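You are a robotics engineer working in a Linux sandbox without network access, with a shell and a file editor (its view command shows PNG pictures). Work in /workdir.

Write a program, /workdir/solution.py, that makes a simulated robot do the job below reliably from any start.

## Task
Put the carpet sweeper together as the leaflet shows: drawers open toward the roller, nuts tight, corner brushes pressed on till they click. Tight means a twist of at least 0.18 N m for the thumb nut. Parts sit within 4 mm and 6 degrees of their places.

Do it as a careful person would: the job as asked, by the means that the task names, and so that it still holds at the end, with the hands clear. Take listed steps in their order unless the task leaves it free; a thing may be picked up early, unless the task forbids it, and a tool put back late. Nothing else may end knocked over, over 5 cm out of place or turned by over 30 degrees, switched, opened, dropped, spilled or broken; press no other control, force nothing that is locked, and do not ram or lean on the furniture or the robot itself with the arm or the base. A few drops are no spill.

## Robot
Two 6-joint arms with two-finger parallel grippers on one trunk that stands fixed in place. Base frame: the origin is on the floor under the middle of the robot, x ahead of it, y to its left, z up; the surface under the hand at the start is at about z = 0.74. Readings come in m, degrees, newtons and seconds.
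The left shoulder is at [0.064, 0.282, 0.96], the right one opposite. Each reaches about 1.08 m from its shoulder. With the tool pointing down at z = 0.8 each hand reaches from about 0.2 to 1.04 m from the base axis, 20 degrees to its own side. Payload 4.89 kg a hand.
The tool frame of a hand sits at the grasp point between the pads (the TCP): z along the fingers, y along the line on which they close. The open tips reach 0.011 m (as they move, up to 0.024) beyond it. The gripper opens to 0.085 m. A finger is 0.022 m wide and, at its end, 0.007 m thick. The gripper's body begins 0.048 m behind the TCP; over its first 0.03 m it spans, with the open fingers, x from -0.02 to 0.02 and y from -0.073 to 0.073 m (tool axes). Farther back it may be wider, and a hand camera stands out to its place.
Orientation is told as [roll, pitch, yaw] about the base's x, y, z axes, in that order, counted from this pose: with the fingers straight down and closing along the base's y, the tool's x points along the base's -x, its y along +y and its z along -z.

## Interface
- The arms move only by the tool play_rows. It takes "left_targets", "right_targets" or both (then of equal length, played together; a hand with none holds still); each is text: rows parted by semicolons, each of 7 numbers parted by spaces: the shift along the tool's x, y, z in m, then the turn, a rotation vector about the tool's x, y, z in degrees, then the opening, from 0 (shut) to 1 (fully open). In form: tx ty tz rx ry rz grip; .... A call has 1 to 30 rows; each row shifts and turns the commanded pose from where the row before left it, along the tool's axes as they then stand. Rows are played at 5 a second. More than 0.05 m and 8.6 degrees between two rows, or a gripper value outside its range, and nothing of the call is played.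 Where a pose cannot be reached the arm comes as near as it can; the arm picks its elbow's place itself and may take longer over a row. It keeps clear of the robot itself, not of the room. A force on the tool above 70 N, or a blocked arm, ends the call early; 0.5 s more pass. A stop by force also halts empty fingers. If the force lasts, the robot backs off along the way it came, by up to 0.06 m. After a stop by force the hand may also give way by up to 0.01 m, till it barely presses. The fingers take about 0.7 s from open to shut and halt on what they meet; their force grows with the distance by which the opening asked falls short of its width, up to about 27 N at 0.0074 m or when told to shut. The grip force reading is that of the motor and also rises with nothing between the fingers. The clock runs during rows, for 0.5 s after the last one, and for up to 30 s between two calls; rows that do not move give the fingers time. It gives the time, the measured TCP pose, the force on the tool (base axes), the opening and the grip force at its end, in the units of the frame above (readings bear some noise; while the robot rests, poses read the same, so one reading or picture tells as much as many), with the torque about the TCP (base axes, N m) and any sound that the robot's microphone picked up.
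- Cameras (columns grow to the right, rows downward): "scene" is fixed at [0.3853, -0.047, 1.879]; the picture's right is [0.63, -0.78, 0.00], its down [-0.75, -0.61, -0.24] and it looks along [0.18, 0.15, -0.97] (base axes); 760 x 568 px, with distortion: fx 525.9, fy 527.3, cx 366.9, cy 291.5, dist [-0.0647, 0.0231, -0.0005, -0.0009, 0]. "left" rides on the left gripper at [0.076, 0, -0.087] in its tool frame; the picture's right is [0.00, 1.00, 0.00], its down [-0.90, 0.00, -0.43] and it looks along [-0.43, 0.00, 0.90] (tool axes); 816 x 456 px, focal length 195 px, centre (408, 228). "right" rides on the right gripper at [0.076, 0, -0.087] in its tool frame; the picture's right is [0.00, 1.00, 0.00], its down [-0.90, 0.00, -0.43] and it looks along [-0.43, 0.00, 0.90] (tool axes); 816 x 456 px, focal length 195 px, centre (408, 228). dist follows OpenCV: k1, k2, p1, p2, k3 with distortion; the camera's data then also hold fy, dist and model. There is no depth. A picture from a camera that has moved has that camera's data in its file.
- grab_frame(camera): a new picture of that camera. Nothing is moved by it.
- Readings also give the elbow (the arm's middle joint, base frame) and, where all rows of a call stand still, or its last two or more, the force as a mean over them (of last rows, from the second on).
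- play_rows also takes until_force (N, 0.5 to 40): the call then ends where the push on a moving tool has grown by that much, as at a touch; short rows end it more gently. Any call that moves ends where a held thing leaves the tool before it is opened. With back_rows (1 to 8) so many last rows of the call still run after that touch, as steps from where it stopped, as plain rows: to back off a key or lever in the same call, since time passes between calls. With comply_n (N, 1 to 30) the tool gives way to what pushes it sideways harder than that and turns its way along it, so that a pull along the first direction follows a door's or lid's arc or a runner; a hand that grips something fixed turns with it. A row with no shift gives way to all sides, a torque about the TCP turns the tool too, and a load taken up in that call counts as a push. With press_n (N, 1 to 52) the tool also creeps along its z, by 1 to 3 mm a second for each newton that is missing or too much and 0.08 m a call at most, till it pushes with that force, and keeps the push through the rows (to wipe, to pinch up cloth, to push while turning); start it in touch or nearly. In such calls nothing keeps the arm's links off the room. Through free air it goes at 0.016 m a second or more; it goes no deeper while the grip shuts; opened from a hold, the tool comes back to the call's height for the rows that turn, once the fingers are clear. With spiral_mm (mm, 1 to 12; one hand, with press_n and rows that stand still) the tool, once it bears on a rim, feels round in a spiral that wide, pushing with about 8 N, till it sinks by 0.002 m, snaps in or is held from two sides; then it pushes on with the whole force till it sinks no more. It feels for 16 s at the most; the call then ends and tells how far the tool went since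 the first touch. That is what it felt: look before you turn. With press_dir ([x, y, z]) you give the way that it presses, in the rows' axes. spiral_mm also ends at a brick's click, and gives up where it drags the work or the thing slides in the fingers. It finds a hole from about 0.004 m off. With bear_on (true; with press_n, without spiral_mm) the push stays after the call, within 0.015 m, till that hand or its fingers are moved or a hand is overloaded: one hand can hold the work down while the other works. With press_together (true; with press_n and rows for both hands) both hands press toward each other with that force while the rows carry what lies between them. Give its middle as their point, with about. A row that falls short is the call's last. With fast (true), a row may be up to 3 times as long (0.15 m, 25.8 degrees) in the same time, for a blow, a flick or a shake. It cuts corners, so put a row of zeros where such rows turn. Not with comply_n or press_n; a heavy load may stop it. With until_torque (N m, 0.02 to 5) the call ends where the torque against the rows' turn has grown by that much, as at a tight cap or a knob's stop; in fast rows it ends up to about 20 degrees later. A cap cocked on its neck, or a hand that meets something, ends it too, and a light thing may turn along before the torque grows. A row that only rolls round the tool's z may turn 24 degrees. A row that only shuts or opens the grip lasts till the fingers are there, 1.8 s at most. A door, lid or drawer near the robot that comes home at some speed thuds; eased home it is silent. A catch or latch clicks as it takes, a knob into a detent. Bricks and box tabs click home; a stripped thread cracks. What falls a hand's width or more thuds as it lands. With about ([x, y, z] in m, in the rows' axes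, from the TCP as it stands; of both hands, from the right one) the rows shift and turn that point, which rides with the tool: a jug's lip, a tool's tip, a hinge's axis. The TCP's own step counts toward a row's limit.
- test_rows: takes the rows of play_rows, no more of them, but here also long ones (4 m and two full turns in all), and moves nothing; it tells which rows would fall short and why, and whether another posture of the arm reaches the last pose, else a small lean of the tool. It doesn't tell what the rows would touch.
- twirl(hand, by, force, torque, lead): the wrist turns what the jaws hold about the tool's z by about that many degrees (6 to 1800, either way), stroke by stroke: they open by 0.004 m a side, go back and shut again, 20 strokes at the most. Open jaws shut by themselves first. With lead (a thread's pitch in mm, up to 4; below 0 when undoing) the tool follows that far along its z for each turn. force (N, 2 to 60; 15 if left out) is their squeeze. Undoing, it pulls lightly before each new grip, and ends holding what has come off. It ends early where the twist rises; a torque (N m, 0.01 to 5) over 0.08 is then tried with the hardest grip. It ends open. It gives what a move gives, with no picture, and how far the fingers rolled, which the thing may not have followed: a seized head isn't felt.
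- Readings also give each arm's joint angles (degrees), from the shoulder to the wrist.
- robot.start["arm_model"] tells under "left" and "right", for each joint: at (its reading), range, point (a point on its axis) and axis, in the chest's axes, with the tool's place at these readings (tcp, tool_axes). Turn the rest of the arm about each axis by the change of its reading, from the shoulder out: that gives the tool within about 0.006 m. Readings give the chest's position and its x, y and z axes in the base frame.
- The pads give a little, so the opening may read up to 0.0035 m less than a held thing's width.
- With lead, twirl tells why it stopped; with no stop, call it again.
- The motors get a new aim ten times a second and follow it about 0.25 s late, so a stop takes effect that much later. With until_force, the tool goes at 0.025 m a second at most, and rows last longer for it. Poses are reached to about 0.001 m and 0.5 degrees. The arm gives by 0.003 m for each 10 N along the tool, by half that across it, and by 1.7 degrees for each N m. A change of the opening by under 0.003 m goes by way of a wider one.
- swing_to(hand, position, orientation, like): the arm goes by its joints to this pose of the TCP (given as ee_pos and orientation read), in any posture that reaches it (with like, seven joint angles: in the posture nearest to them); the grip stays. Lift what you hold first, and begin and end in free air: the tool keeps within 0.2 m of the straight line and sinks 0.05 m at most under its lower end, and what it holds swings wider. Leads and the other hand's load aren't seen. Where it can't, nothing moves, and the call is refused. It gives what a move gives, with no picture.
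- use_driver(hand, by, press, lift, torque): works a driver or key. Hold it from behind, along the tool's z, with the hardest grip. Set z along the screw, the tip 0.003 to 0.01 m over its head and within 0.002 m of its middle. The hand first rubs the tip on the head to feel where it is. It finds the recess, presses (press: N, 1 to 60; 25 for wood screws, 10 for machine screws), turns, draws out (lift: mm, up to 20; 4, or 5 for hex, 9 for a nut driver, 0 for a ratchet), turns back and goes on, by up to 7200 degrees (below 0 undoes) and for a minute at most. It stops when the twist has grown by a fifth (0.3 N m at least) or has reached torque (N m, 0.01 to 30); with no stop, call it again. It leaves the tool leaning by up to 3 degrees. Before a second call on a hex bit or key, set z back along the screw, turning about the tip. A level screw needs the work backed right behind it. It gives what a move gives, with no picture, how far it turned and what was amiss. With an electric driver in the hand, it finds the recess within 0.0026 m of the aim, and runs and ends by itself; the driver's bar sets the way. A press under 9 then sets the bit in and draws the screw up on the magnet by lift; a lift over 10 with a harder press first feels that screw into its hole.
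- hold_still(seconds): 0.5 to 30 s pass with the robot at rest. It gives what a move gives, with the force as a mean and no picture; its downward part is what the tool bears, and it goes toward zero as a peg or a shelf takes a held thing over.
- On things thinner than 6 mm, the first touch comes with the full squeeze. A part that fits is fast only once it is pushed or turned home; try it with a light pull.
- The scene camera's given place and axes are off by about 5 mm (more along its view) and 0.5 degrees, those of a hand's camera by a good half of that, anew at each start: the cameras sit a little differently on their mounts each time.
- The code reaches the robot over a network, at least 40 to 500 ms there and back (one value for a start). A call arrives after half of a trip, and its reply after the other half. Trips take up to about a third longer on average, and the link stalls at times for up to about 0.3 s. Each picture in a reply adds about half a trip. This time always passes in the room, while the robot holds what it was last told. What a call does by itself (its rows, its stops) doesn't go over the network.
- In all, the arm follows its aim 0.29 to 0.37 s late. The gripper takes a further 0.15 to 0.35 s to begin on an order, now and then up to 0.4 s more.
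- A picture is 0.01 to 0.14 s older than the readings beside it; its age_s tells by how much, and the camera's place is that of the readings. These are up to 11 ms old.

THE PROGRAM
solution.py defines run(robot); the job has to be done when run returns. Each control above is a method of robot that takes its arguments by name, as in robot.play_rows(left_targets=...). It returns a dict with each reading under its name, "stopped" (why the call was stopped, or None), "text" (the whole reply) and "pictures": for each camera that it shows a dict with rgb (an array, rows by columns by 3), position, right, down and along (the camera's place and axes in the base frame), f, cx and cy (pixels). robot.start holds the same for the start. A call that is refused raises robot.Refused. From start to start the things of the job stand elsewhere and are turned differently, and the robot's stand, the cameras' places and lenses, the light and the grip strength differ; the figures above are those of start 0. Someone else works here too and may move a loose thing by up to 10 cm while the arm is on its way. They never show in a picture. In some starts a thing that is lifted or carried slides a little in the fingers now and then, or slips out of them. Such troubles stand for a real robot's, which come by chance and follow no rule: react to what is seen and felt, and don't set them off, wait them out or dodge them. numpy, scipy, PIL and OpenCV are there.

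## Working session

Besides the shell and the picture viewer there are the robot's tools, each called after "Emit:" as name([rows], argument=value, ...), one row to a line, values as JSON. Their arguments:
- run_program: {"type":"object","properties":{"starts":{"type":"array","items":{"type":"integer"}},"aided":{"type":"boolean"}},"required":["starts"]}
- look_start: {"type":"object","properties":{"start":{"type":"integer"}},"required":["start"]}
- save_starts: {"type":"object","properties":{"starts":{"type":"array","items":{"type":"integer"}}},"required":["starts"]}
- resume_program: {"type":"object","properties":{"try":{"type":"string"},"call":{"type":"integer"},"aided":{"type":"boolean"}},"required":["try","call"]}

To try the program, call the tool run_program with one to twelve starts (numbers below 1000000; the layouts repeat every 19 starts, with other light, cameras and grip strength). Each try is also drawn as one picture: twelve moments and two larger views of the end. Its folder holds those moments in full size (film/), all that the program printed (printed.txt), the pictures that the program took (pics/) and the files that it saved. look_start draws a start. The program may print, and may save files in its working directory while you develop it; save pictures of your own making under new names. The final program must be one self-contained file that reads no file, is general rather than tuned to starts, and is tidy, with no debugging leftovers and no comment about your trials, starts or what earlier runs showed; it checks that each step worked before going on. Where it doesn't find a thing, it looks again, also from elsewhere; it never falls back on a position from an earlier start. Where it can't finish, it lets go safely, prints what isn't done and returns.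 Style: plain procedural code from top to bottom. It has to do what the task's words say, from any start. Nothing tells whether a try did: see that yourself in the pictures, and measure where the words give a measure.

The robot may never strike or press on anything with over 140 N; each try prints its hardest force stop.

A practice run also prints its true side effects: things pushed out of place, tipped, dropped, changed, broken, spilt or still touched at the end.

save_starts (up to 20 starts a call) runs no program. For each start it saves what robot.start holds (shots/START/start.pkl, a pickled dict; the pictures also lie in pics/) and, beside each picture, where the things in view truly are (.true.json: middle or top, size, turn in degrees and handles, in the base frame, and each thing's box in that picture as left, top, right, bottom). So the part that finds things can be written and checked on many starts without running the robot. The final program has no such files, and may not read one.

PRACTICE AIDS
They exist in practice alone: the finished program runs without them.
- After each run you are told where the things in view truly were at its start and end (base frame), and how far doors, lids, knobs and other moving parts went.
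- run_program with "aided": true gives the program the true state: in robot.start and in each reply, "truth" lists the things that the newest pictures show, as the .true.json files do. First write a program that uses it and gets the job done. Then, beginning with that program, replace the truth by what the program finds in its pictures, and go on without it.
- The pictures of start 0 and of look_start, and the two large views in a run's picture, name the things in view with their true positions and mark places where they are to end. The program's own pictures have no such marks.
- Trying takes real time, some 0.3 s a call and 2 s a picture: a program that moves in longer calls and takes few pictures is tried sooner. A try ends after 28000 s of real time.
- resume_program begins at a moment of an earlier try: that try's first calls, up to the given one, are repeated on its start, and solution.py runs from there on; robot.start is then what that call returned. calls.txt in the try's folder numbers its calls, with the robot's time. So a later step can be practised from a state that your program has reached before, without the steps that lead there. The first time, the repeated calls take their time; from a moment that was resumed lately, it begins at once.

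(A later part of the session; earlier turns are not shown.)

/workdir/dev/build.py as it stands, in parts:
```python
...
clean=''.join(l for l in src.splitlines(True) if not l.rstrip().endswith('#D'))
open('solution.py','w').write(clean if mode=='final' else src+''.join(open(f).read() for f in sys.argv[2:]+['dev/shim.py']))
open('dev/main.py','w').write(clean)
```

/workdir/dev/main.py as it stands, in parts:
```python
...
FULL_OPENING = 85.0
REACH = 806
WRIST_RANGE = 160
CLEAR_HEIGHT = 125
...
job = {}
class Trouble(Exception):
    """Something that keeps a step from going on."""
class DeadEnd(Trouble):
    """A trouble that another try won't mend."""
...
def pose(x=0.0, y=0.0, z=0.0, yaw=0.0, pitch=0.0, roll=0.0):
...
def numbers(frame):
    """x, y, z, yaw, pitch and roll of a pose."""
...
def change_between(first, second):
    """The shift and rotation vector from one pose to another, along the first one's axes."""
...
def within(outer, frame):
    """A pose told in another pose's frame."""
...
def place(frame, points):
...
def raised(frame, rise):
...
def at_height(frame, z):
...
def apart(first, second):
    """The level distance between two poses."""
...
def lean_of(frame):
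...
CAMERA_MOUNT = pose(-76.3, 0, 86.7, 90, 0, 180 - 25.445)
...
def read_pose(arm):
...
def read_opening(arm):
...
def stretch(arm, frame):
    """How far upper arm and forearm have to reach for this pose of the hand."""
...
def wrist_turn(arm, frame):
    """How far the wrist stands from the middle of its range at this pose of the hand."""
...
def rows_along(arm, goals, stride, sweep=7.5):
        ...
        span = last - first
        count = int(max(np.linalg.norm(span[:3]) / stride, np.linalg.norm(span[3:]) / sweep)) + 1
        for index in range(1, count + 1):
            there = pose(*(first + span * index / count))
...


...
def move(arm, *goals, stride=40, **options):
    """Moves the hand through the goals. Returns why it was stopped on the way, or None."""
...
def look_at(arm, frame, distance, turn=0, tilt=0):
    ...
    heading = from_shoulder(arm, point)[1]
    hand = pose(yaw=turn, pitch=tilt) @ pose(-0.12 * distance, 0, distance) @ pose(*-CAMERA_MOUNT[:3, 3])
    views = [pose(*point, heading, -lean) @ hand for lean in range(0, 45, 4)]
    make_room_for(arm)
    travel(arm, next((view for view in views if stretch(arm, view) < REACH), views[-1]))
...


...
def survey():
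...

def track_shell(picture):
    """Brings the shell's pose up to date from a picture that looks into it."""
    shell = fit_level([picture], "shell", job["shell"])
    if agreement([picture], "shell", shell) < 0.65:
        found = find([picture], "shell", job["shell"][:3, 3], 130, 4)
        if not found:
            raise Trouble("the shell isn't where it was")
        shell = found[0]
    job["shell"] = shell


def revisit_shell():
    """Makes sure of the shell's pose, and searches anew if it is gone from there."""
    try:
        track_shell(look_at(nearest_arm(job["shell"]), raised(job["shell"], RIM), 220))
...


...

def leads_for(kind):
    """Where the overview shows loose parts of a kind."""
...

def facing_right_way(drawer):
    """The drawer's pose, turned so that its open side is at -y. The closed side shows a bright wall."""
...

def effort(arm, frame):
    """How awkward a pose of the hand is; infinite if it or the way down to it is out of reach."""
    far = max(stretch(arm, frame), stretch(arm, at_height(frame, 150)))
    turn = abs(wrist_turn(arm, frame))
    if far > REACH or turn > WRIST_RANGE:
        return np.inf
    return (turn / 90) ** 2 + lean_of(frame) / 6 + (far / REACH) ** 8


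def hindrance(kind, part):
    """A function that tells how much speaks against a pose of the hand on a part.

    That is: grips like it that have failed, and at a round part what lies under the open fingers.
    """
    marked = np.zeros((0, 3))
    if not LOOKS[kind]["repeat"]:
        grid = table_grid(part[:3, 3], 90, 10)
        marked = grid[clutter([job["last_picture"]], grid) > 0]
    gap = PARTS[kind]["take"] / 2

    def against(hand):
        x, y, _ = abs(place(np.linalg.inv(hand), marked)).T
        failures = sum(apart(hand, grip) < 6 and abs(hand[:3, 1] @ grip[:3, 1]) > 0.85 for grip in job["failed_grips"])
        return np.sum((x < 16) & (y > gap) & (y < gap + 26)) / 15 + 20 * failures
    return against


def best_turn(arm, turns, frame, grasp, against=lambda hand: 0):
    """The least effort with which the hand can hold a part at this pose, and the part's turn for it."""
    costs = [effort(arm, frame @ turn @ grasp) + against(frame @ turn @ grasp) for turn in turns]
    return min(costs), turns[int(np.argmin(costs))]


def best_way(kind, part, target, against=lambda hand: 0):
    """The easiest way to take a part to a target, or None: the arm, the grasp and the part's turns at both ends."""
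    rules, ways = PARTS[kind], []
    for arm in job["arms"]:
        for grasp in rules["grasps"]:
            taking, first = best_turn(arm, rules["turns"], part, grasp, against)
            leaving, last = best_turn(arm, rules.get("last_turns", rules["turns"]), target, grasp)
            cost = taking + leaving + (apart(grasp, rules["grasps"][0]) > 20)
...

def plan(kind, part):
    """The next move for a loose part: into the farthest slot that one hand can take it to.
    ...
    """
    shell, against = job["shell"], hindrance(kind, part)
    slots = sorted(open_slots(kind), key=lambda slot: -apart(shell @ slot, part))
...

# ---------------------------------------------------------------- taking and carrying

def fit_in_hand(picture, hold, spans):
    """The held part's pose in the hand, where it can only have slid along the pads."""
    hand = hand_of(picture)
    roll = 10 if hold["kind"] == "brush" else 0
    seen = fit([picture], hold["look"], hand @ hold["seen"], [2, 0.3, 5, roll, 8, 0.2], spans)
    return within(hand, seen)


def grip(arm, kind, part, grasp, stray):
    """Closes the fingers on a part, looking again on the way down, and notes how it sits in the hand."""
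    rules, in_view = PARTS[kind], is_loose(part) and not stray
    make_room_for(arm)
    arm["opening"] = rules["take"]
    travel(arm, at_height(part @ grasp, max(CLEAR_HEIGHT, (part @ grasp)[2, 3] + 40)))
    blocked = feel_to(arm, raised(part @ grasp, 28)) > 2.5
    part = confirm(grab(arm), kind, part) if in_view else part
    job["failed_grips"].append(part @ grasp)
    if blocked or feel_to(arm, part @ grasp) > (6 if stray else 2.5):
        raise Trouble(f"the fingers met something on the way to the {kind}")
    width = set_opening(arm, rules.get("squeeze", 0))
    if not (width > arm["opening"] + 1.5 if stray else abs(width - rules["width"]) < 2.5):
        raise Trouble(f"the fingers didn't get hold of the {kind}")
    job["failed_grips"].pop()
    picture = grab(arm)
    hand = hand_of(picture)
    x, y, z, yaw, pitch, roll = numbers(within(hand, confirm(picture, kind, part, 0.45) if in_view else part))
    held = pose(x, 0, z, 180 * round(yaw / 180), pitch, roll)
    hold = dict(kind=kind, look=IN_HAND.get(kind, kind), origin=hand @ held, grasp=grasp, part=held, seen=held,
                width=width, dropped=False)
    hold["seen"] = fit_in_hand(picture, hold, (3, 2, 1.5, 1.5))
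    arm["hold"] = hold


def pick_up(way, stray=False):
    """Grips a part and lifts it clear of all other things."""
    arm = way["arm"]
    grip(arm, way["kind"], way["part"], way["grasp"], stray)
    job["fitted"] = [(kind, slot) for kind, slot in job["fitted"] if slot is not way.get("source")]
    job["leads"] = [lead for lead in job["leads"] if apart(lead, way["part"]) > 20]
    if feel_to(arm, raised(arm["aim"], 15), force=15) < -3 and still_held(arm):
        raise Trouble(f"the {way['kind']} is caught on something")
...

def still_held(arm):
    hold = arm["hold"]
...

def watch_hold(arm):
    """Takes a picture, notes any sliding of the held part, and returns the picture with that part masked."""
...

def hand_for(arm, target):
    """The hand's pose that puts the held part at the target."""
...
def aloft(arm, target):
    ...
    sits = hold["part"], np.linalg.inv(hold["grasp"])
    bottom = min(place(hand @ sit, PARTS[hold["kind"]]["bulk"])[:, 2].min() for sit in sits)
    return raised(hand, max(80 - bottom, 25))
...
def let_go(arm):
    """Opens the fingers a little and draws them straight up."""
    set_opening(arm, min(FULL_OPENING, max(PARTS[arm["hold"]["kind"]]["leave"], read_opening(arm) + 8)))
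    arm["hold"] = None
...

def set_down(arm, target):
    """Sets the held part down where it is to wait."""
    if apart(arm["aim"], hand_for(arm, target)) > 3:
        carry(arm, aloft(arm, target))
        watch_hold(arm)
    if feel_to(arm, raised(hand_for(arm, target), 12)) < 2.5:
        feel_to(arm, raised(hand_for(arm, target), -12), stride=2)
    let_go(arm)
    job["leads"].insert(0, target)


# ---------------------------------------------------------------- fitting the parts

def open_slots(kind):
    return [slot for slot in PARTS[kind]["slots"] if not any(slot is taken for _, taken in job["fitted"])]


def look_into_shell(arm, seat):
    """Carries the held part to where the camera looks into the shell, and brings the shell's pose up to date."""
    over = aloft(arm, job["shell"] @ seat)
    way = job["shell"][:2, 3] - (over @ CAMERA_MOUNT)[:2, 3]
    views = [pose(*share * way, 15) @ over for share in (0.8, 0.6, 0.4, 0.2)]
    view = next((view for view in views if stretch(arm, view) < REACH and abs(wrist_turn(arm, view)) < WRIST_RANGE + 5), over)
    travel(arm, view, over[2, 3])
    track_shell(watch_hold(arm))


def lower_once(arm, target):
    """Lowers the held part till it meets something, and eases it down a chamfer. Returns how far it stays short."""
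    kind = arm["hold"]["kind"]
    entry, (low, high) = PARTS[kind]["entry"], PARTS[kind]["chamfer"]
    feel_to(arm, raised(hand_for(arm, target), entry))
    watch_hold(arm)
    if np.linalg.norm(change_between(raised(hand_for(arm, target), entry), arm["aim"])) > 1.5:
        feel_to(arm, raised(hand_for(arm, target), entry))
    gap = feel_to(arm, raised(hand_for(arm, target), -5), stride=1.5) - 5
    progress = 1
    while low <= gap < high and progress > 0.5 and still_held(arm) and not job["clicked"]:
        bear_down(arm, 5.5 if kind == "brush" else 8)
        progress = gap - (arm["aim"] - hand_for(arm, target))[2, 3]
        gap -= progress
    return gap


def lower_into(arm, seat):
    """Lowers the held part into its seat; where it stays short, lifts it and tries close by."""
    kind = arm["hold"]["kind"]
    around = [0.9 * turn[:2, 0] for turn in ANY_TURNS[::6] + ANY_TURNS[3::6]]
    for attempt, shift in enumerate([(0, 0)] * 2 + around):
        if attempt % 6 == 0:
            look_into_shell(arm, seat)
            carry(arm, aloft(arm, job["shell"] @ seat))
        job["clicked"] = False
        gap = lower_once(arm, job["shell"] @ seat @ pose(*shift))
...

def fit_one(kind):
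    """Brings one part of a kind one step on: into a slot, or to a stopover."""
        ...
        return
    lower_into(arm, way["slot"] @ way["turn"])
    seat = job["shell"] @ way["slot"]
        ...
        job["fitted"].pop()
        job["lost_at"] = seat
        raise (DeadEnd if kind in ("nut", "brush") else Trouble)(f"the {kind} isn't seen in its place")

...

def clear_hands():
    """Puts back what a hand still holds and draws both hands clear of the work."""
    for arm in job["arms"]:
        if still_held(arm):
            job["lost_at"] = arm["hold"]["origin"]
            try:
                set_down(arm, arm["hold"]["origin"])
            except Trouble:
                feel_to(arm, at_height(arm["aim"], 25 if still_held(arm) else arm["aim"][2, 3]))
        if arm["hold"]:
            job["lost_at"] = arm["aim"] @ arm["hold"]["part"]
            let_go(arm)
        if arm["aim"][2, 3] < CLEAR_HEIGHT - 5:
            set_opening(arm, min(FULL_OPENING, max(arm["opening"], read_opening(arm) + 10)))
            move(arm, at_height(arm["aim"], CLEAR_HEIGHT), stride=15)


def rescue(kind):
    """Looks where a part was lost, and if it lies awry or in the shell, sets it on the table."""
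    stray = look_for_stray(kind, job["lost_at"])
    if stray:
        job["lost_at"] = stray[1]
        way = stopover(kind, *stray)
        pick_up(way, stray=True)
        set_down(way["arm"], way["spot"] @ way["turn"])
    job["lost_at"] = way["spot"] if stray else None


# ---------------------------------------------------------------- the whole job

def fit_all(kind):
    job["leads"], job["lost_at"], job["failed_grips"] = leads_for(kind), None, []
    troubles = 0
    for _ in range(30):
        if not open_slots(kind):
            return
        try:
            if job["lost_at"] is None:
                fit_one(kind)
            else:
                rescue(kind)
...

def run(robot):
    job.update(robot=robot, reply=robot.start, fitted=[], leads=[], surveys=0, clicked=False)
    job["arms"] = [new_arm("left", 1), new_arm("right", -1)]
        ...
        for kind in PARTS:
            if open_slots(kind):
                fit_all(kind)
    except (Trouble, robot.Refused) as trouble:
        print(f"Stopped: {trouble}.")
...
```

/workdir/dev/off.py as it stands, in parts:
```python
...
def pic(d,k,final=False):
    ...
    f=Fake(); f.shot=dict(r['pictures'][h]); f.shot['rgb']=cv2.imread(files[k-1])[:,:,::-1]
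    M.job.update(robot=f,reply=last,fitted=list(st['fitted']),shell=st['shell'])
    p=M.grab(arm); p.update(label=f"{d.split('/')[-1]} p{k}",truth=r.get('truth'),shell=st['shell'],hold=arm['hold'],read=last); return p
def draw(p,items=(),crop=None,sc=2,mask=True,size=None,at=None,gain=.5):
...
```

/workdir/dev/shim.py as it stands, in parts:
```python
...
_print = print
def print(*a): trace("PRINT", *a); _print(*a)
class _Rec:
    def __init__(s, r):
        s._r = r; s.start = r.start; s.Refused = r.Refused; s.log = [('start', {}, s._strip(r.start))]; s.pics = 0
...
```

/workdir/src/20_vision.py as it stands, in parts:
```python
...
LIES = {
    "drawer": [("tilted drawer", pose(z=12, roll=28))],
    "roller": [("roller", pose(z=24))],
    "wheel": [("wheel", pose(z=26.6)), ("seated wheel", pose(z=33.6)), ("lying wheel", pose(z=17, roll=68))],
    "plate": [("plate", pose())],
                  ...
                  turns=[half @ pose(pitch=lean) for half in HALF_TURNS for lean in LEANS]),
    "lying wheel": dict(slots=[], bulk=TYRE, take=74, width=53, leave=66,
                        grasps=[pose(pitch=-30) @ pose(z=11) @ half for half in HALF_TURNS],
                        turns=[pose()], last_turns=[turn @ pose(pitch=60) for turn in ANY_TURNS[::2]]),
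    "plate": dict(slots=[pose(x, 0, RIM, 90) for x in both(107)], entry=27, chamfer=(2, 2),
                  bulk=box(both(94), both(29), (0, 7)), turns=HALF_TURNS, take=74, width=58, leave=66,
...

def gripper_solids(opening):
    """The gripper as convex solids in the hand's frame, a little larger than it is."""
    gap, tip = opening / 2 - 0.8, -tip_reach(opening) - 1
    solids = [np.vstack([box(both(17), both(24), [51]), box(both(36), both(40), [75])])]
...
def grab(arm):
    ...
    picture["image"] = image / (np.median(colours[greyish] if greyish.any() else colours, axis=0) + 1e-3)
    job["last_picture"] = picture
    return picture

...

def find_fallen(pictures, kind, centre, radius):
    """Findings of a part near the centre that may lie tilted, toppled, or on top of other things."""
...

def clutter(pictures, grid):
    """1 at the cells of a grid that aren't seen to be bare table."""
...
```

```bash
cd /workdir && python3 - <<'E'
def sub(f,a,b,n=1):
    s=open(f).read(); assert s.count(a)>=1,(f,a); assert n==0 or s.count(a)==n,(f,a,s.count(a)); open(f,'w').write(s.replace(a,b))
def cut(f,a,b,new):
    s=open(f).read(); i=s.index(a); j=s.index(b,i) if b else len(s); open(f,'w').write(s[:i]+new+s[j:])
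v='src/20_vision.py'; m='src/30_motion.py'; l='src/40_look.py'; t='src/50_task.py'
sub(v,'''"drawer": [("tilted drawer", pose(z=12, roll=28))],''','''"drawer": [("drawer", pose()), ("tilted drawer", pose()), ("tilted drawer", pose(z=12, roll=28))],''')
sub(v,'''("seated wheel", pose(z=33.6)), ''','')
cut(v,'    "lying wheel": dict(slots','    "plate": dict(slots','')
cut(v,'\n\ndef gripper_solids','\n\ndef gripper_solids','''
# How parts that have fallen are handled: they are set on the table so that they come to lie as they should.
# A wheel doesn't stay upright there, so it is stood in a slot of the shell when it can be.
TIPPED = [pose(), pose(roll=15), pose(roll=-15)]
SPINS = [pose(pitch=angle) for angle in range(0, 360, 15)]
ACROSS_WHEEL = dict(PARTS["wheel"], take=74, leave=66, turns=SPINS)
HANDLING = {
    **PARTS,
    "fallen drawer": dict(PARTS["drawer"], last_turns=HALF_TURNS, grasps=[
        pose(z=37) @ tip @ pose(z=-37) @ grasp for tip in TIPPED for grasp in PARTS["drawer"]["grasps"]]),
    "fallen roller": dict(PARTS["roller"], grasps=leaning(pose(z=29.5), 14, LEANS)),
    "lying wheel": dict(ACROSS_WHEEL, last_turns=HALF_TURNS, grasps=[
        pose(roll=-lean) @ pose(z=13, yaw=yaw) for lean in (30, 45) for yaw in both(90)]),
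    "fallen wheel": dict(ACROSS_WHEEL, last_turns=[half @ pose(z=-7, roll=60) for half in HALF_TURNS], grasps=[
        pose(roll=-lean) @ pose(z=13, yaw=yaw) for lean in (60, 90, 30) for yaw in both(90)]),
    "fallen plate": dict(PARTS["plate"], grasps=[
        pose(x) @ tip @ grasp for x in (44, -44, 0) for tip in TIPPED for grasp in leaning(pose(z=20), 18, LEANS[:3])]),
    "fallen nut": dict(PARTS["nut"], grasps=[pose(z=6.3, pitch=lean) @ pose(z=19) for lean in (0, 30, -30, 60, -60)],
                       turns=[turn @ side for turn in ANY_TURNS for side in (pose(), pose(z=12.6, pitch=180))],
                       last_turns=[half @ pose(z=6, pitch=lean) for half in HALF_TURNS for lean in (0, 30, -30)]),
    "fallen brush": dict(PARTS["brush"], leave=60, squeeze=0, grasps=leaning(pose(z=31), 12, (0, 25, -25)) + [
        pose(z=6, pitch=lean) @ pose(z=23) for lean in both(135)], last_turns=[
        half @ turn for half in HALF_TURNS for turn in (pose(), pose(z=21, pitch=85), pose(z=21, pitch=-85))]),
}
''')
cut(v,'def find_fallen','def clutter','''def is_possible(name, frame):
    """Whether a thing can lie like this: above the table, and not inside a part that is fitted."""
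    points = place(frame, np.vstack(LOOKS[name]["solids"]))
    if min(points[:, 2].min(), frame[2, 3]) < -4:
        return False
    for kind, slot in job["fitted"]:
        middle = place(np.linalg.inv(job["shell"] @ slot), points.mean(0))
        if np.all((middle > PARTS[kind]["bulk"].min(0) - 3) & (middle < PARTS[kind]["bulk"].max(0) + 3)):
            return False
    return True


def find_fallen(pictures, kind, centre, radius):
    """Findings of a part near the centre that may lie tilted, toppled, or on top of other things."""
    found = []
    for name, lie in LIES[kind]:
        for rise in 0, 20, RIM + 5:
            for rough in likely_places(pictures, name, centre, radius, 4, raised(lie, rise)):
                leeway = [10, 10, 10, 15, 0 if kind == "wheel" else 15, 15]
                frame = fit(pictures, name, rough, leeway, (9, 7, 5, 4, 3, 3, 2, 2, 1.5, 1.5))
                if is_possible(name, frame):
                    found.append((agreement(pictures, name, frame), name, frame))
    return found


''')
# motion
sub(m,'''        count = int(max(np.linalg.norm(span[:3]) / stride, np.linalg.norm(span[3:]) / sweep)) + 1
''','''        angle = np.hypot(abs(span[3]) + abs(span[5]), span[4])
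        count = int(max(np.linalg.norm(span[:3]) / stride, angle / sweep)) + 1
''')
# look
sub(l,'''    hand = pose(yaw=turn, pitch=tilt) @ pose(-0.12 * distance, 0, distance) @ pose(*-CAMERA_MOUNT[:3, 3])
    views = [pose(*point, heading, -lean) @ hand for lean in range(0, 45, 4)]
''','''    hand = pose(-0.12 * distance, 0, distance) @ pose(*-CAMERA_MOUNT[:3, 3])
    views = [pose(*point, heading, -lean) @ pose(yaw=share * turn, pitch=share * tilt) @ hand
             for share in (1, 0.3) for lean in range(0, 45, 4)]
''')
cut(l,'def track_shell','def revisit_shell','''def track_shell(picture):
    """Brings the shell's pose up to date from a picture that looks into it."""
    shell = fit_level([picture], "shell", job["shell"])
    share = agreement([picture], "shell", shell)
    trace("shell", change_between(job["shell"], shell)[[0, 1, 5]], share)  #D
    for other in find([picture], "shell", shell[:3, 3], 130, 4)[:1] if share < 0.7 else []:
        if agreement([picture], "shell", other) > share + 0.12:
            shell, share = other, 1
    if share < 0.5:
        raise Trouble("the shell isn't where it was")
    job["shell"] = shell


''')
cut(l,'def leads_for','def facing_right_way','''def open_slots(kind):
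    return [slot for slot in PARTS[kind]["slots"] if not any(slot is taken for _, taken in job["fitted"])]


def leads_for(kind):
    """Where the overview shows loose parts of a kind."""
    found = find(job["overview"], kind, np.array([650, 0]), 680, 8 + 3 * len(PARTS[kind]["slots"]))
    trace("leads", kind, *[numbers(part)[:4].round() for part in found])  #D
    return [part for part in found if is_loose(part)]


def add_leads(parts):
    job["leads"] = parts + [lead for lead in job["leads"] if all(apart(lead, part) > 20 for part in parts)]


def locate(kind, lead):
    """The pose of the loose part nearest to a lead as seen from close by, or None."""
    tilts = (-18, 0) if len(LOOKS[kind]["rests"]) > 1 else (0,)
    pictures = [look_at(nearest_arm(lead), lead, 240, tilt=tilt) for tilt in tilts]
    found = [part for part in find(pictures, kind, lead[:3, 3], 130, 7) if is_loose(part)]
    found.sort(key=lambda part: apart(part, lead))
    trace("close look", kind, numbers(lead)[:4], *[numbers(part)[:4] for part in found])  #D
    add_leads(found)
    return found[0] if found else None


def search_again(kind):
    """Looks over the whole table anew, for loose parts and for places at which one may lie awry."""
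    job["searches"] += 1
    if job["searches"] > 4:
        raise DeadEnd(f"no further {kind} is to be seen")
    survey()
    job["leads"] = leads_for(kind)
    if not job["leads"] or job["searches"] > 1:
        found = distinct(find_fallen(job["overview"], kind, np.array([650, 0]), 680))
        trace("suspects", *[np.r_[100 * share, numbers(part)[:3]].round() for share, _, part in found[:5]])  #D
        job["suspects"] = [part for share, _, part in found[:3] if share > 0.4] + [job["shell"]]


def strays_near(kind, near):
    """Looks around a place from three sides. Gives (agreement, pose) of parts that lie awry; others become leads."""
    views = (-80, 16), (0, -10), (80, 16)
    pictures = [look_at(nearest_arm(near), at_height(near, 30), 235, turn, tilt) for turn, tilt in views]
    found, name = find_fallen(pictures, kind, near[:3, 3], 160), IN_SHELL.get(kind, kind)
    for seat in (job["shell"] @ slot for slot in open_slots(kind)):
        seen = fit(pictures, name, seat, [2, 2, 2, 6, 0, 6])
        found.append((agreement(pictures, name, seen), name, seen))
    strays = []
    for share, name, part in distinct([finding for finding in found if finding[0] > 0.45]):
        trace("stray?", name, share, numbers(part))  #D
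        rests = min(abs(part[2, 3] - rest) for rest in LOOKS[kind]["rests"]) < 3.5
        if not (rests and is_loose(part) and lean_of(part) < (25 if kind == "roller" else 7)):
            strays.append((share, part))
        elif share > 0.7:
            add_leads([part])
    return strays


def look_for_stray(kind, near):
    """The pose of a part around a place that doesn't lie as a loose part should, or None."""
    for share, part in strays_near(kind, near)[:2]:
        if apart(part, near) > 70:
            share, part = next((stray for stray in strays_near(kind, part) if apart(stray[1], part) < 40), (0, None))
        if share > (0.64 if LOOKS[kind]["repeat"] else 0.76):
            return part
    return None


''')
# task
cut(t,'def effort','def plan(','''def effort(arm, frame):
    """How awkward a pose of the hand is; infinite if it or the way down to it is out of reach."""
    if lean_of(frame) > 52:
        return np.inf
    far = max(stretch(arm, frame), stretch(arm, at_height(frame, 150)))
    turn = abs(wrist_turn(arm, frame))
    if far > REACH or turn > WRIST_RANGE:
        return np.inf
    crowding = max(330 - np.hypot(*place(frame, [0, 0, 242])[:2]), 0)
    return (turn / 90) ** 2 + lean_of(frame) / 6 + (far / REACH) ** 8 + (crowding / 15) ** 2


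def hindrance(name, part):
    """A function that tells how much speaks against a pose of the hand on a part.

    That is: grips like it that have failed, and at a round or fallen part what lies under the fingers and the hand.
    """
    marked = np.zeros((0, 3))
    if name not in PARTS or not LOOKS[name]["repeat"]:
        grid = table_grid(part[:3, 3], 160, 10)
        marked = grid[clutter(job["pictures"][-1 if name in PARTS else -3:], grid) > 0]
    gap = HANDLING[name]["take"] / 2

    def against(hand):
        x, y, _ = abs(place(np.linalg.inv(hand), marked)).T
        at_fingers = np.sum((x < 16) & (y > gap) & (y < gap + 26))
        x, y, z = place(np.linalg.inv(hand), marked + [0, 0, 42]).T
        at_body = np.sum((z > 45) & (x > -105) & (x < 30) & (abs(y) < 70))
        failures = sum(apart(hand, grip) < 6 and abs(hand[:3, 1] @ grip[:3, 1]) > 0.85 for grip in job["failed_grips"])
        return at_fingers / 15 + at_body / 30 + 20 * failures
    return against


def best_turn(arm, turns, frame, grasp, against=lambda hand: 0):
    """The least effort with which the hand can hold a part at this pose, and the part's turn for it."""
    costs = [effort(arm, frame @ turn @ grasp) for turn in turns]
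    costs = [cost + against(frame @ turn @ grasp) if np.isfinite(cost) else cost for cost, turn in zip(costs, turns)]
    return min(costs), turns[int(np.argmin(costs))]


def ways_to_take(name, part, against=lambda hand: 0):
    """The ways in which a part can be taken: each with its cost, the arm, the grasp and the part's pose turned for it."""
    rules, ways = HANDLING[name], []
    for arm in job["arms"]:
        for grasp in rules["grasps"]:
            cost, turn = best_turn(arm, rules["turns"], part, grasp, against)
            cost += (apart(grasp, rules["grasps"][0]) > 20) + 16 * abs(grasp[2, 1])
            ways.append(dict(cost=cost, name=name, arm=arm, grasp=grasp, part=part @ turn))
    return [way for way in ways if np.isfinite(way["cost"])]


def best_way(takings, target, against=lambda hand: 0):
    """The easiest of those ways that lead on to a target, with the part's turn there, or None."""
    ways = []
    for way in takings:
        rules = HANDLING[way["name"]]
        cost, turn = best_turn(way["arm"], rules.get("last_turns", rules["turns"]), target, way["grasp"], against)
        ways.append({**way, "cost": way["cost"] + cost, "turn": turn, "target": target @ turn})
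    return min((way for way in ways if np.isfinite(way["cost"])), key=lambda way: way["cost"], default=None)


def free_spots(arm, kind):
    """Poses on the bare table, near the shell, at which a part can be left."""
    grid = table_grid(np.array([520, 0]), 300, 0)
    grid = grid[:, grid[0, :, 0] > 280]
    room = CELL * cv2.distanceTransform(1 - clutter(job["overview"], grid), cv2.DIST_L2, 5)
    picture = look_at(arm, pose(*grid[np.unravel_index(room.argmax(), room.shape)]), 330)
    room = CELL * cv2.distanceTransform(1 - clutter([picture], grid), cv2.DIST_L2, 5)
    needed = np.linalg.norm(PARTS[kind]["bulk"][:, :2], axis=1).max() + 45
    spots = grid[::8, ::8][room[::8, ::8] > min(needed, room.max() - 10)]
    spots = sorted(spots, key=lambda spot: np.linalg.norm(spot - job["shell"][:3, 3]))[:20:2]
    return [pose(*spot[:2], LOOKS[kind]["rests"][-1], yaw) for spot in spots for yaw in (0, 90, -90)]


def stopover(kind, takings, slot=None):
    """The easiest way for a part to a spot on the table from which it can be taken on to the slot, if one is given."""
    ways = []
    for spot in free_spots(nearest_arm(takings[0]["part"]), kind) if takings else []:
        way = best_way(takings, spot, hindrance(takings[0]["name"], spot))
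        onward = {"cost": 0} if slot is None else best_way(ways_to_take(kind, spot), job["shell"] @ slot)
        if way and onward:
            ways.append({**way, "cost": way["cost"] + onward["cost"]})
    if not ways:
        raise Trouble(f"no hand can take the {kind} to its place")
    return min(ways, key=lambda way: way["cost"])


''')
cut(t,'    shell, against = job["shell"], hindrance(kind, part)','# ---------------------------------------------------------------- taking','''    shell, takings = job["shell"], ways_to_take(kind, part, hindrance(kind, part))
    slots = sorted(open_slots(kind), key=lambda slot: -apart(shell @ slot, part))
    for slot in slots:
        way = best_way(takings, shell @ slot)
        if way:
            return {**way, "slot": slot}
    for source in (slot for name, slot in job["fitted"] if name == kind == "wheel"):
        way = best_way(ways_to_take(kind, shell @ source), shell @ slots[0])
        if way and best_way(takings, shell @ source):
            return {**way, "slot": slots[0], "source": source}
    return stopover(kind, takings, slots[0])


''')
cut(t,'def fit_in_hand','def still_held','''def fit_in_hand(picture, hold, spans):
    """The held part's pose in the hand, where it can only have slid along the pads."""
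    hand, name = hand_of(picture), hold["name"]
    leeway = [2, 0.3, 5, 10 if name == "brush" else 0, 8, 0.2]
    return within(hand, fit([picture], IN_HAND.get(name, name), hand @ hold["seen"], leeway, spans))


def grip(arm, name, part, grasp, in_view):
    """Closes the fingers on a part and notes how it sits in the hand. One in plain view is checked on the way down."""
    rules = HANDLING[name]
    make_room_for(arm)
    arm["opening"] = rules["take"]
    travel(arm, at_height(part @ grasp, max(CLEAR_HEIGHT, (part @ grasp)[2, 3] + 40)))
    blocked = feel_to(arm, raised(part @ grasp, 28)) > 2.5
    part = confirm(grab(arm), name, part) if in_view else part
    job["failed_grips"].append(part @ grasp)
    if blocked or feel_to(arm, part @ grasp) > (2.5 if in_view else 6):
        raise Trouble(f"the fingers met something on the way to the {name}")
    width = set_opening(arm, rules.get("squeeze", 0))
    trace("width", width)  #D
    if not (abs(width - rules["width"]) < 2.5 if name in PARTS else width > 5):
        raise Trouble(f"the fingers didn't get hold of the {name}")
    job["failed_grips"].pop()
    picture = grab(arm)
    hand, held = hand_of(picture), np.linalg.inv(grasp)
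    held[[0, 2], 3] = within(hand, confirm(picture, name, part, 0.45) if in_view else part)[[0, 2], 3]
    hold = dict(name=name, origin=hand @ held, grasp=grasp, part=held, seen=held, width=width, dropped=False)
    hold["seen"] = fit_in_hand(picture, hold, (3, 2, 1.5, 1.5)) if in_view else held
    trace("held", change_between(np.linalg.inv(grasp), hold["part"]), change_between(hold["part"], hold["seen"]))  #D
    arm["hold"] = hold


def pick_up(way, in_view):
    """Grips a part and lifts it clear of all other things."""
    arm = way["arm"]
    note("plan", way["name"], numbers(way["part"]), arm["name"], numbers(way["part"] @ way["grasp"])[3:], numbers(way["target"] @ way["grasp"]), "source" if "source" in way else "" if "slot" in way else "spot")  #D
    grip(arm, way["name"], way["part"], way["grasp"], in_view)
    job["fitted"] = [(kind, slot) for kind, slot in job["fitted"] if slot is not way.get("source")]
    for key in "leads", "suspects":
        job[key] = [other for other in job[key] if apart(other, way["part"]) > 20]
    if feel_to(arm, raised(arm["aim"], 15), force=15) < -3 and still_held(arm):
        raise Trouble(f"the {way['name']} is caught on something")
    check_hold(arm)
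    carry(arm, aloft(arm, arm["hold"]["origin"]))


''')
cut(t,'def watch_hold','def hand_for','''def check_hold(arm):
    if not still_held(arm):
        raise Trouble(f"the {arm['hold']['name']} slipped out of the fingers")


def watch_hold(arm):
    """Takes a picture, notes any sliding of the held part, and returns the picture with that part masked."""
    check_hold(arm)
    hold, picture = arm["hold"], grab(arm)
    hand, name = hand_of(picture), IN_HAND.get(hold["name"], hold["name"])
    fits = [fit_in_hand(picture, hold, spans) for spans in ((4, 3, 2, 1.5, 1.5), (12, 8, 5, 3, 2, 1.5, 1.5))]
    before, *shares = (agreement([picture], name, hand @ frame) for frame in [hold["seen"]] + fits)
    seen = fits[int(np.argmax(shares))]
    shifts = leverage(edges(picture, name, hand @ seen, 2), hand @ seen) @ change_between(hold["seen"], seen)
    trace("in hand", name, change_between(hold["seen"], seen), np.sqrt(np.mean(shifts ** 2)), before, *shares, read_opening(arm))  #D
    if max(shares) > max(before + 0.07, 0.65) and np.mean(shifts ** 2) > 0.8 ** 2:
        note("slid", hold["name"], change_between(hold["seen"], seen))  #D
        hold["part"], hold["seen"] = seen @ within(hold["seen"], hold["part"]), seen
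    return masked(picture, [place(hand @ hold["part"], HANDLING[hold["name"]]["bulk"])])


''')
s=open(t).read()
s=s.replace('PARTS[hold["kind"]]','HANDLING[hold["name"]]').replace('PARTS[arm["hold"]["kind"]]','HANDLING[arm["hold"]["name"]]').replace('arm["hold"]["kind"]','arm["hold"]["name"]')
open(t,'w').write(s)
cut(t,'def set_down','def look_into_shell','''def set_down(arm, target):
    """Sets the held part down by touch where it is to wait."""
    if apart(arm["aim"], hand_for(arm, target)) > 3:
        carry(arm, aloft(arm, target))
    check_hold(arm)
    for _ in range(2):
        short = feel_to(arm, raised(hand_for(arm, target), 12), force=6)
        if short < 2.5 or not still_held(arm):
            break
    if short < 2.5:
        feel_to(arm, raised(hand_for(arm, target), -12), stride=2)
    trace("set down", change_between(target, read_pose(arm) @ arm["hold"]["part"]))  #D
    let_go(arm)


# ---------------------------------------------------------------- fitting the parts

''')
cut(t,'def fit_one','    lower_into(arm, way["slot"]','''def fit_one(kind, part, in_view):
    """Brings a part one step on: into a slot, or to a stopover."""
    way = plan(kind, facing_right_way(part) if kind == "drawer" else part)
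    arm = way["arm"]
    pick_up(way, in_view and "source" not in way)
    if "slot" not in way:
        set_down(arm, way["target"])
        job["suspects" if kind == "wheel" else "leads"].insert(0, way["target"])
        return
''')
sub(t,'''        job["lost_at"] = seat
''','''        job["suspects"].append(seat)
''')
cut(t,'def clear_hands','def run(robot)','''def clear_hands():
    """Puts back what a hand still holds and draws both hands clear of the work."""
    for arm in job["arms"]:
        if still_held(arm):
            job["suspects"].append(arm["hold"]["origin"])
            try:
                set_down(arm, arm["hold"]["origin"])
            except Trouble:
                feel_to(arm, at_height(arm["aim"], 25 if still_held(arm) else arm["aim"][2, 3]))
        if arm["hold"]:
            lost_at = arm["aim"] @ arm["hold"]["part"]
            job["suspects"] += [lost_at, job["shell"]] if 60 < apart(lost_at, job["shell"]) < 260 else [lost_at]
            let_go(arm)
        if arm["aim"][2, 3] < CLEAR_HEIGHT - 5:
            set_opening(arm, min(FULL_OPENING, max(arm["opening"], read_opening(arm) + 10)))
            move(arm, at_height(arm["aim"], CLEAR_HEIGHT), stride=15)


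def way_to_stand(wheel):
    """The easiest way to stand a lying wheel in an open slot, or None."""
    takings = ways_to_take("lying wheel", wheel, hindrance("lying wheel", wheel))
    ways = [best_way(takings, raised(job["shell"] @ slot, 12)) for slot in open_slots("wheel")]
    return min((way for way in ways if way and way["cost"] < 32), key=lambda way: way["cost"], default=None)


def rescue(kind, near):
    """Looks for a part that lies awry near a place, and brings it one step on toward lying as it should."""
    part = look_for_stray(kind, near)
    if part is None:
        return
    job["suspects"] = [part]
    if kind == "wheel" and lean_of(part) < 35:
        fit_one(kind, part, in_view=False)
        return
    way = way_to_stand(part) if kind == "wheel" else None
    way = way or stopover(kind, ways_to_take("fallen " + kind, part, hindrance("fallen " + kind, part)))
    pick_up(way, in_view=False)
    set_down(way["arm"], way["target"])
    job["suspects"] = [way["target"]]


# ---------------------------------------------------------------- the whole job

def take_a_step(kind):
    """Sees first to places at which a part may lie awry, then to the loose parts, and searches when none is known."""
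    if job["suspects"]:
        rescue(kind, job["suspects"].pop(0))
    elif job["leads"]:
        part = locate(kind, job["leads"].pop(0))
        if part is not None:
            fit_one(kind, part, in_view=True)
    else:
        search_again(kind)


def fit_all(kind):
    job.update(leads=leads_for(kind), suspects=[], failed_grips=[], searches=0)
    troubles = 0
    for _ in range(45):
        if not open_slots(kind):
            return
        try:
            take_a_step(kind)
        except Trouble as trouble:
            troubles += 1
            if troubles > 9 or isinstance(trouble, DeadEnd):
                raise
            print(f"Trying again: {trouble}.")
            clear_hands()
            revisit_shell()
            if troubles > 1 and not job["suspects"]:
                job["suspects"], job["leads"] = job["leads"][:1], job["leads"][1:]
    raise DeadEnd(f"the {kind} keeps going astray")


''')
sub(t,'''fitted=[], leads=[], surveys=0''','''fitted=[], suspects=[], pictures=[], surveys=0''')
sub(t,'''            if open_slots(kind):
                fit_all(kind)
''','''            fit_all(kind)
''')
sub(v,'''    job["last_picture"] = picture
''','''    job["pictures"] = job["pictures"][-2:] + [picture]
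''')
sub('dev/off.py',"shell=st['shell'])\n    p=M.grab","shell=st['shell']); M.job.setdefault('pictures',[])\n    p=M.grab")
sub('dev/shim.py','def print(*a): trace("PRINT", *a); _print(*a)','def print(*a):\n    trace("PRINT", *a)\n    if not str(a[0]).startswith("Trying"): _print(*a)')
E
python3 dev/build.py dev; python3 -m pyflakes dev/main.py 2>/dev/null || python3 -c "import sys;sys.path.insert(0,'dev');import main"; cd dev; cat > t.py <<'E'
# plans for the real stray poses of run 018
from off import *
import time
R=pickle.load(open('/tmp/strays.pkl','rb')); MID=dict(drawer=24,roller=0,wheel=0,plate=3.5,nut=6.3,brush=11); seen=set()
for (d,kind,k),c,T,F,_,S in R:
  for t,tilt in T:
    key=(d,*np.round(t/30)); near=[f for f in F if np.linalg.norm(M.place(f[2],[0,0,MID[kind]])-t)<4 and f[0]>.66 and f[1]!='seated wheel']
    if key in seen or not near: continue
    part=max(near,key=lambda f:f[0])[2]
    if M.lean_of(part)<9 and t[2]<36 or (kind=='wheel' and tilt in range(80,100)): continue
    seen.add(key)
    if kind=='wheel' and sum(1 for s in seen if s[0]==d)>4: continue
    P=[pic(d,j) for j in (k-2,k-1,k)]; log,tags,_=run(d); st=tags[k-1][1]
    M.job.update(arms=[dict(name='left',side=1),dict(name='right',side=-1)],failed_grips=[],fitted=[(n,next(s for s in M.PARTS[n]['slots'] if np.allclose(s,sl))) for n,sl in st['fitted']]); t0=time.time()
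    out=f"{d[9:]}p{k} {kind} {M.numbers(part).round().astype(int)}"
    if kind=='wheel':
        w=M.way_to_stand(part); out+=f" stand {w['cost']:.0f} {M.numbers(w['part']@w['grasp'])[3:].round()}->{M.numbers(w['target']@w['grasp'])[3:].round()}" if w else ' stand NONE'
    tk=M.ways_to_take('fallen '+kind,part,M.hindrance('fallen '+kind,part))
    ws=[w for w in (M.best_way(tk,M.pose(450,y,0,a)) for y in (-200,200) for a in (0,90,-90)) if w]
    w=min(ws,key=lambda w:w['cost'],default=None)
    print(out,f"| {w['cost']:.0f} {M.numbers(w['part']@w['grasp'])[2:].round()}->{M.numbers(w['target']@w['grasp'])[2:].round()}" if w else '| NONE',f'{time.time()-t0:.0f}s')
E
python3 t.py | sed 's/\. / /g; s/\.\]/]/g; s/  */ /g'
```

```text
0p62 roller [482 18 46 178 18 4] | 15 [77 -3 -6 -4]->[31 0 12 0] 0s
0p85 wheel [431 48 60 -41 1 65] stand 20 [ 59 -21 8]->[ 3 45 -0] | 11 [72 48 -5 1]->[ 6 -0 0 0] 1s
0p92 wheel [ 752 160 19 -115 8 60] stand 11 [-29 -29 9]->[ 3 30 -0] | 2 [ 32 -37 1 0]->[ 6 -0 0 0] 0s
0p99 wheel [726 86 19 77 8 60] stand 11 [-26 14 -1]->[ 3 -45 -0] | 1 [ 32 -26 -1 -1]->[6 0 0 0] 0s
1p224 roller [678 267 26 42 2 9] | 7 [55 42 2 9]->[30 0 0 0] 0s
1p280 wheel [ 667 -197 19 172 -19 66] stand 18 [-69 -15 -5]->[-89 45 0] | 6 [ 32 -58 0 3]->[ 6 -0 0 0] 1s
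1p344 plate [905 121 35 4 22 0] | 24 [ 72 7 11 -14]->[ 21 3 -12 -15] 0s
11p244 wheel [748 320 19 -44 23 96] stand 14 [110 37 8]->[-86 -30 -0] | 3 [ 32 -60 -6 -0]->[ 6 -0 0 0] 0s
11p251 wheel [433 73 19 163 -12 62] stand 12 [97 30 -3]->[ 94 -30 0] | 2 [ 32 -81 0 2]->[ 6 -0 0 0] 0s
11p283 wheel [712 -42 30 94 11 22] stand 20 [-2 -9 3]->[-86 -30 -0] | 19 [43 -2 -9 3]->[ 4 0 30 0] 0s
11p300 wheel [546 128 19 158 -4 61] stand 12 [70 31 5]->[-86 -30 -0] | 1 [32 68 1 4]->[6 0 0 0] 0s
11p346 plate [ 712 -119 46 170 -2 -8] | 13 [ 64 -10 2 8]->[20 0 0 0] 0s
11p528 nut [ 674 -190 47 0 0 -1] | 8 [72 15 1 -1]->[31 0 0 0] 0s
12p38 drawer [691 -9 24 93 4 32] | 21 [77 87 -6 32]->[ 63 0 -12 0] 0s
12p200 roller [645 -14 51 98 18 -4] | 15 [ 79 -82 -18 4]->[30 0 0 0] 0s
12p360 wheel [722 134 55 -54 13 60] stand 17 [ 11 -28 -3]->[-90 30 0] | 10 [68 23 2 5]->[ 6 -0 0 0] 0s
12p408 wheel [ 563 284 19 -151 -2 60] stand 12 [-43 -31 15]->[-90 30 0] | 2 [ 32 -61 0 -2]->[ 6 -0 0 0] 1s
13p29 drawer [528 96 23 80 7 28] | 11 [76 80 7 28]->[61 0 0 0] 1s
13p103 wheel [417 151 19 37 6 58] stand 11 [-64 27 2]->[ 1 -30 -0] | 2 [ 32 -65 -3 2]->[6 0 0 0] 0s
13p110 wheel [371 278 19 136 -2 60] stand 11 [56 30 -6]->[ 1 -30 -0] | 1 [32 46 0 2]->[6 0 0 0] 0s
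13p138 wheel [515 274 19 145 18 64] stand 10 [26 29 -3]->[ 1 -30 -0] | 1 [32 28 -1 -3]->[6 0 0 0] 0s
2p38 drawer [620 39 24 -7 4 31] | 16 [76 -7 4 31]->[61 0 0 0] 0s
2p86 wheel [ 710 -133 49 -18 3 62] stand 18 [-127 33 13]->[-89 -30 0] | 9 [ 62 34 -7 -17]->[ 6 -0 0 0] 0s
2p93 wheel [374 -72 19 57 -8 59] stand 11 [-20 28 0]->[ 91 -30 -0] | 1 [ 32 -20 -2 0]->[6 0 0 0] 0s
2p100 wheel [458 46 18 -55 9 61] stand 12 [ 21 -30 2]->[91 30 -0] | 1 [31 22 0 2]->[ 6 -0 0 0] 0s
2p279 plate [707 39 46 4 12 1] | 15 [58 4 0 1]->[ 22 0 -12 0] 1s
2p318 nut [ 630 -146 47 0 -3 -3] | 11 [ 72 -15 -3 -2]->[31 0 0 0] 1s
2p334 nut [ 646 -103 59 -178 86 -100] | 23 [ 73 -64 28 29]->[ 28 0 -30 0] 0s
2p499 brush [558 75 46 3 0 -1] | 7 [ 77 -42 -1 -1]->[31 0 0 0] 0s
3p77 wheel [593 105 47 -92 0 85] stand 23 [15 50 2]->[-89 -45 -0] | 10 [ 60 -17 5 -1]->[ 4 -0 30 -0] 0s
3p248 brush [ 456 15 7 -129 52 2] | 10 [ 32 -115 25 14]->[ 35 0 -25 0] 0s
4p33 drawer [652 140 25 -80 5 33] | 21 [ 76 -80 5 33]->[61 0 0 0] 0s
4p158 nut [650 173 52 0 -2 3] | 13 [ 77 -45 1 3]->[31 0 0 0] 0s
4p186 brush [ 460 -37 22 -179 0 -180] | 16 [ 32 32 -45 -0]->[36 0 50 0] 0s
4p186 brush [ 510 -113 21 178 0 -179] | 16 [ 31 29 -44 -2]->[36 0 50 0] 0s
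5p37 drawer [719 -24 39 171 -3 19] | 15 [ 96 -9 3 -19]->[61 -0 0 0] 0s
6p91 wheel [821 301 19 -6 -11 60] stand 18 [-83 14 3]->[-90 -45 0] | 8 [ 32 -83 -1 3]->[6 0 0 0] 0s
6p107 wheel [727 -17 57 -16 22 85] stand 25 [ -1 -22 2]->[-90 45 0] | 12 [ 69 26 -10 13]->[ 6 -0 0 0] 0s
6p114 wheel [553 159 18 -70 1 58] stand 11 [ 20 -28 1]->[-90 30 0] | 1 [31 20 2 1]->[ 6 -0 0 0] 1s
6p121 wheel [401 1 19 53 8 59] stand 12 [-50 28 -0]->[-90 -30 0] | 2 [ 32 -50 -2 -0]->[6 0 0 0] 1s
6p165 plate [827 26 46 2 13 0] | 15 [78 2 1 0]->[ 22 0 -12 0] 0s
8p62 wheel [ 809 -76 20 -108 15 63] stand 18 [136 15 -1]->[ 88 -45 -0] | 7 [ 33 -44 0 1]->[ 6 -0 0 0] 0s
8p69 wheel [437 -5 19 52 4 60] stand 12 [-49 30 5]->[-92 -30 0] | 1 [ 32 -39 0 -4]->[6 0 0 0] 0s
8p76 wheel [331 113 19 34 -6 59] stand 12 [-45 29 -2]->[-92 -30 0] | 2 [ 32 -43 -1 -2]->[6 0 0 0] 0s
8p83 wheel [406 47 19 153 -11 62] stand 11 [79 30 4]->[ 88 -30 -0] | 1 [32 77 0 3]->[6 0 0 0] 1s
8p159 plate [647 106 56 -2 10 -7] | 14 [68 -2 10 -7]->[20 0 0 0] 1s
8p190 nut [ 661 56 51 -134 89 -93] | 20 [ 67 -41 -30 -1]->[28 0 30 0] 0s
8p198 nut [502 -42 11 109 87 -84] | 19 [28 15 30 4]->[ 28 0 -30 0] 0s
9p48 roller [515 -30 63 95 0 2] | 13 [ 92 -85 -0 -2]->[30 0 0 0] 0s
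9p95 wheel [613 189 26 2 2 35] stand 15 [92 -5 2]->[89 30 0] | 14 [ 39 -88 5 -2]->[ 4 0 30 0] 0s
9p102 wheel [ 393 -219 19 -135 -10 62] stand 11 [-22 -30 5]->[-91 30 -0] | 1 [ 32 -19 -0 4]->[6 0 0 0] 0s
9p116 wheel [ 444 -209 20 -15 7 61] stand 12 [ 62 -30 -0]->[89 30 0] | 1 [33 62 -0 -0]->[ 6 -0 0 0] 0s
9p157 plate [652 56 53 10 8 2] | 12 [67 10 8 2]->[20 0 0 0] 0s
```

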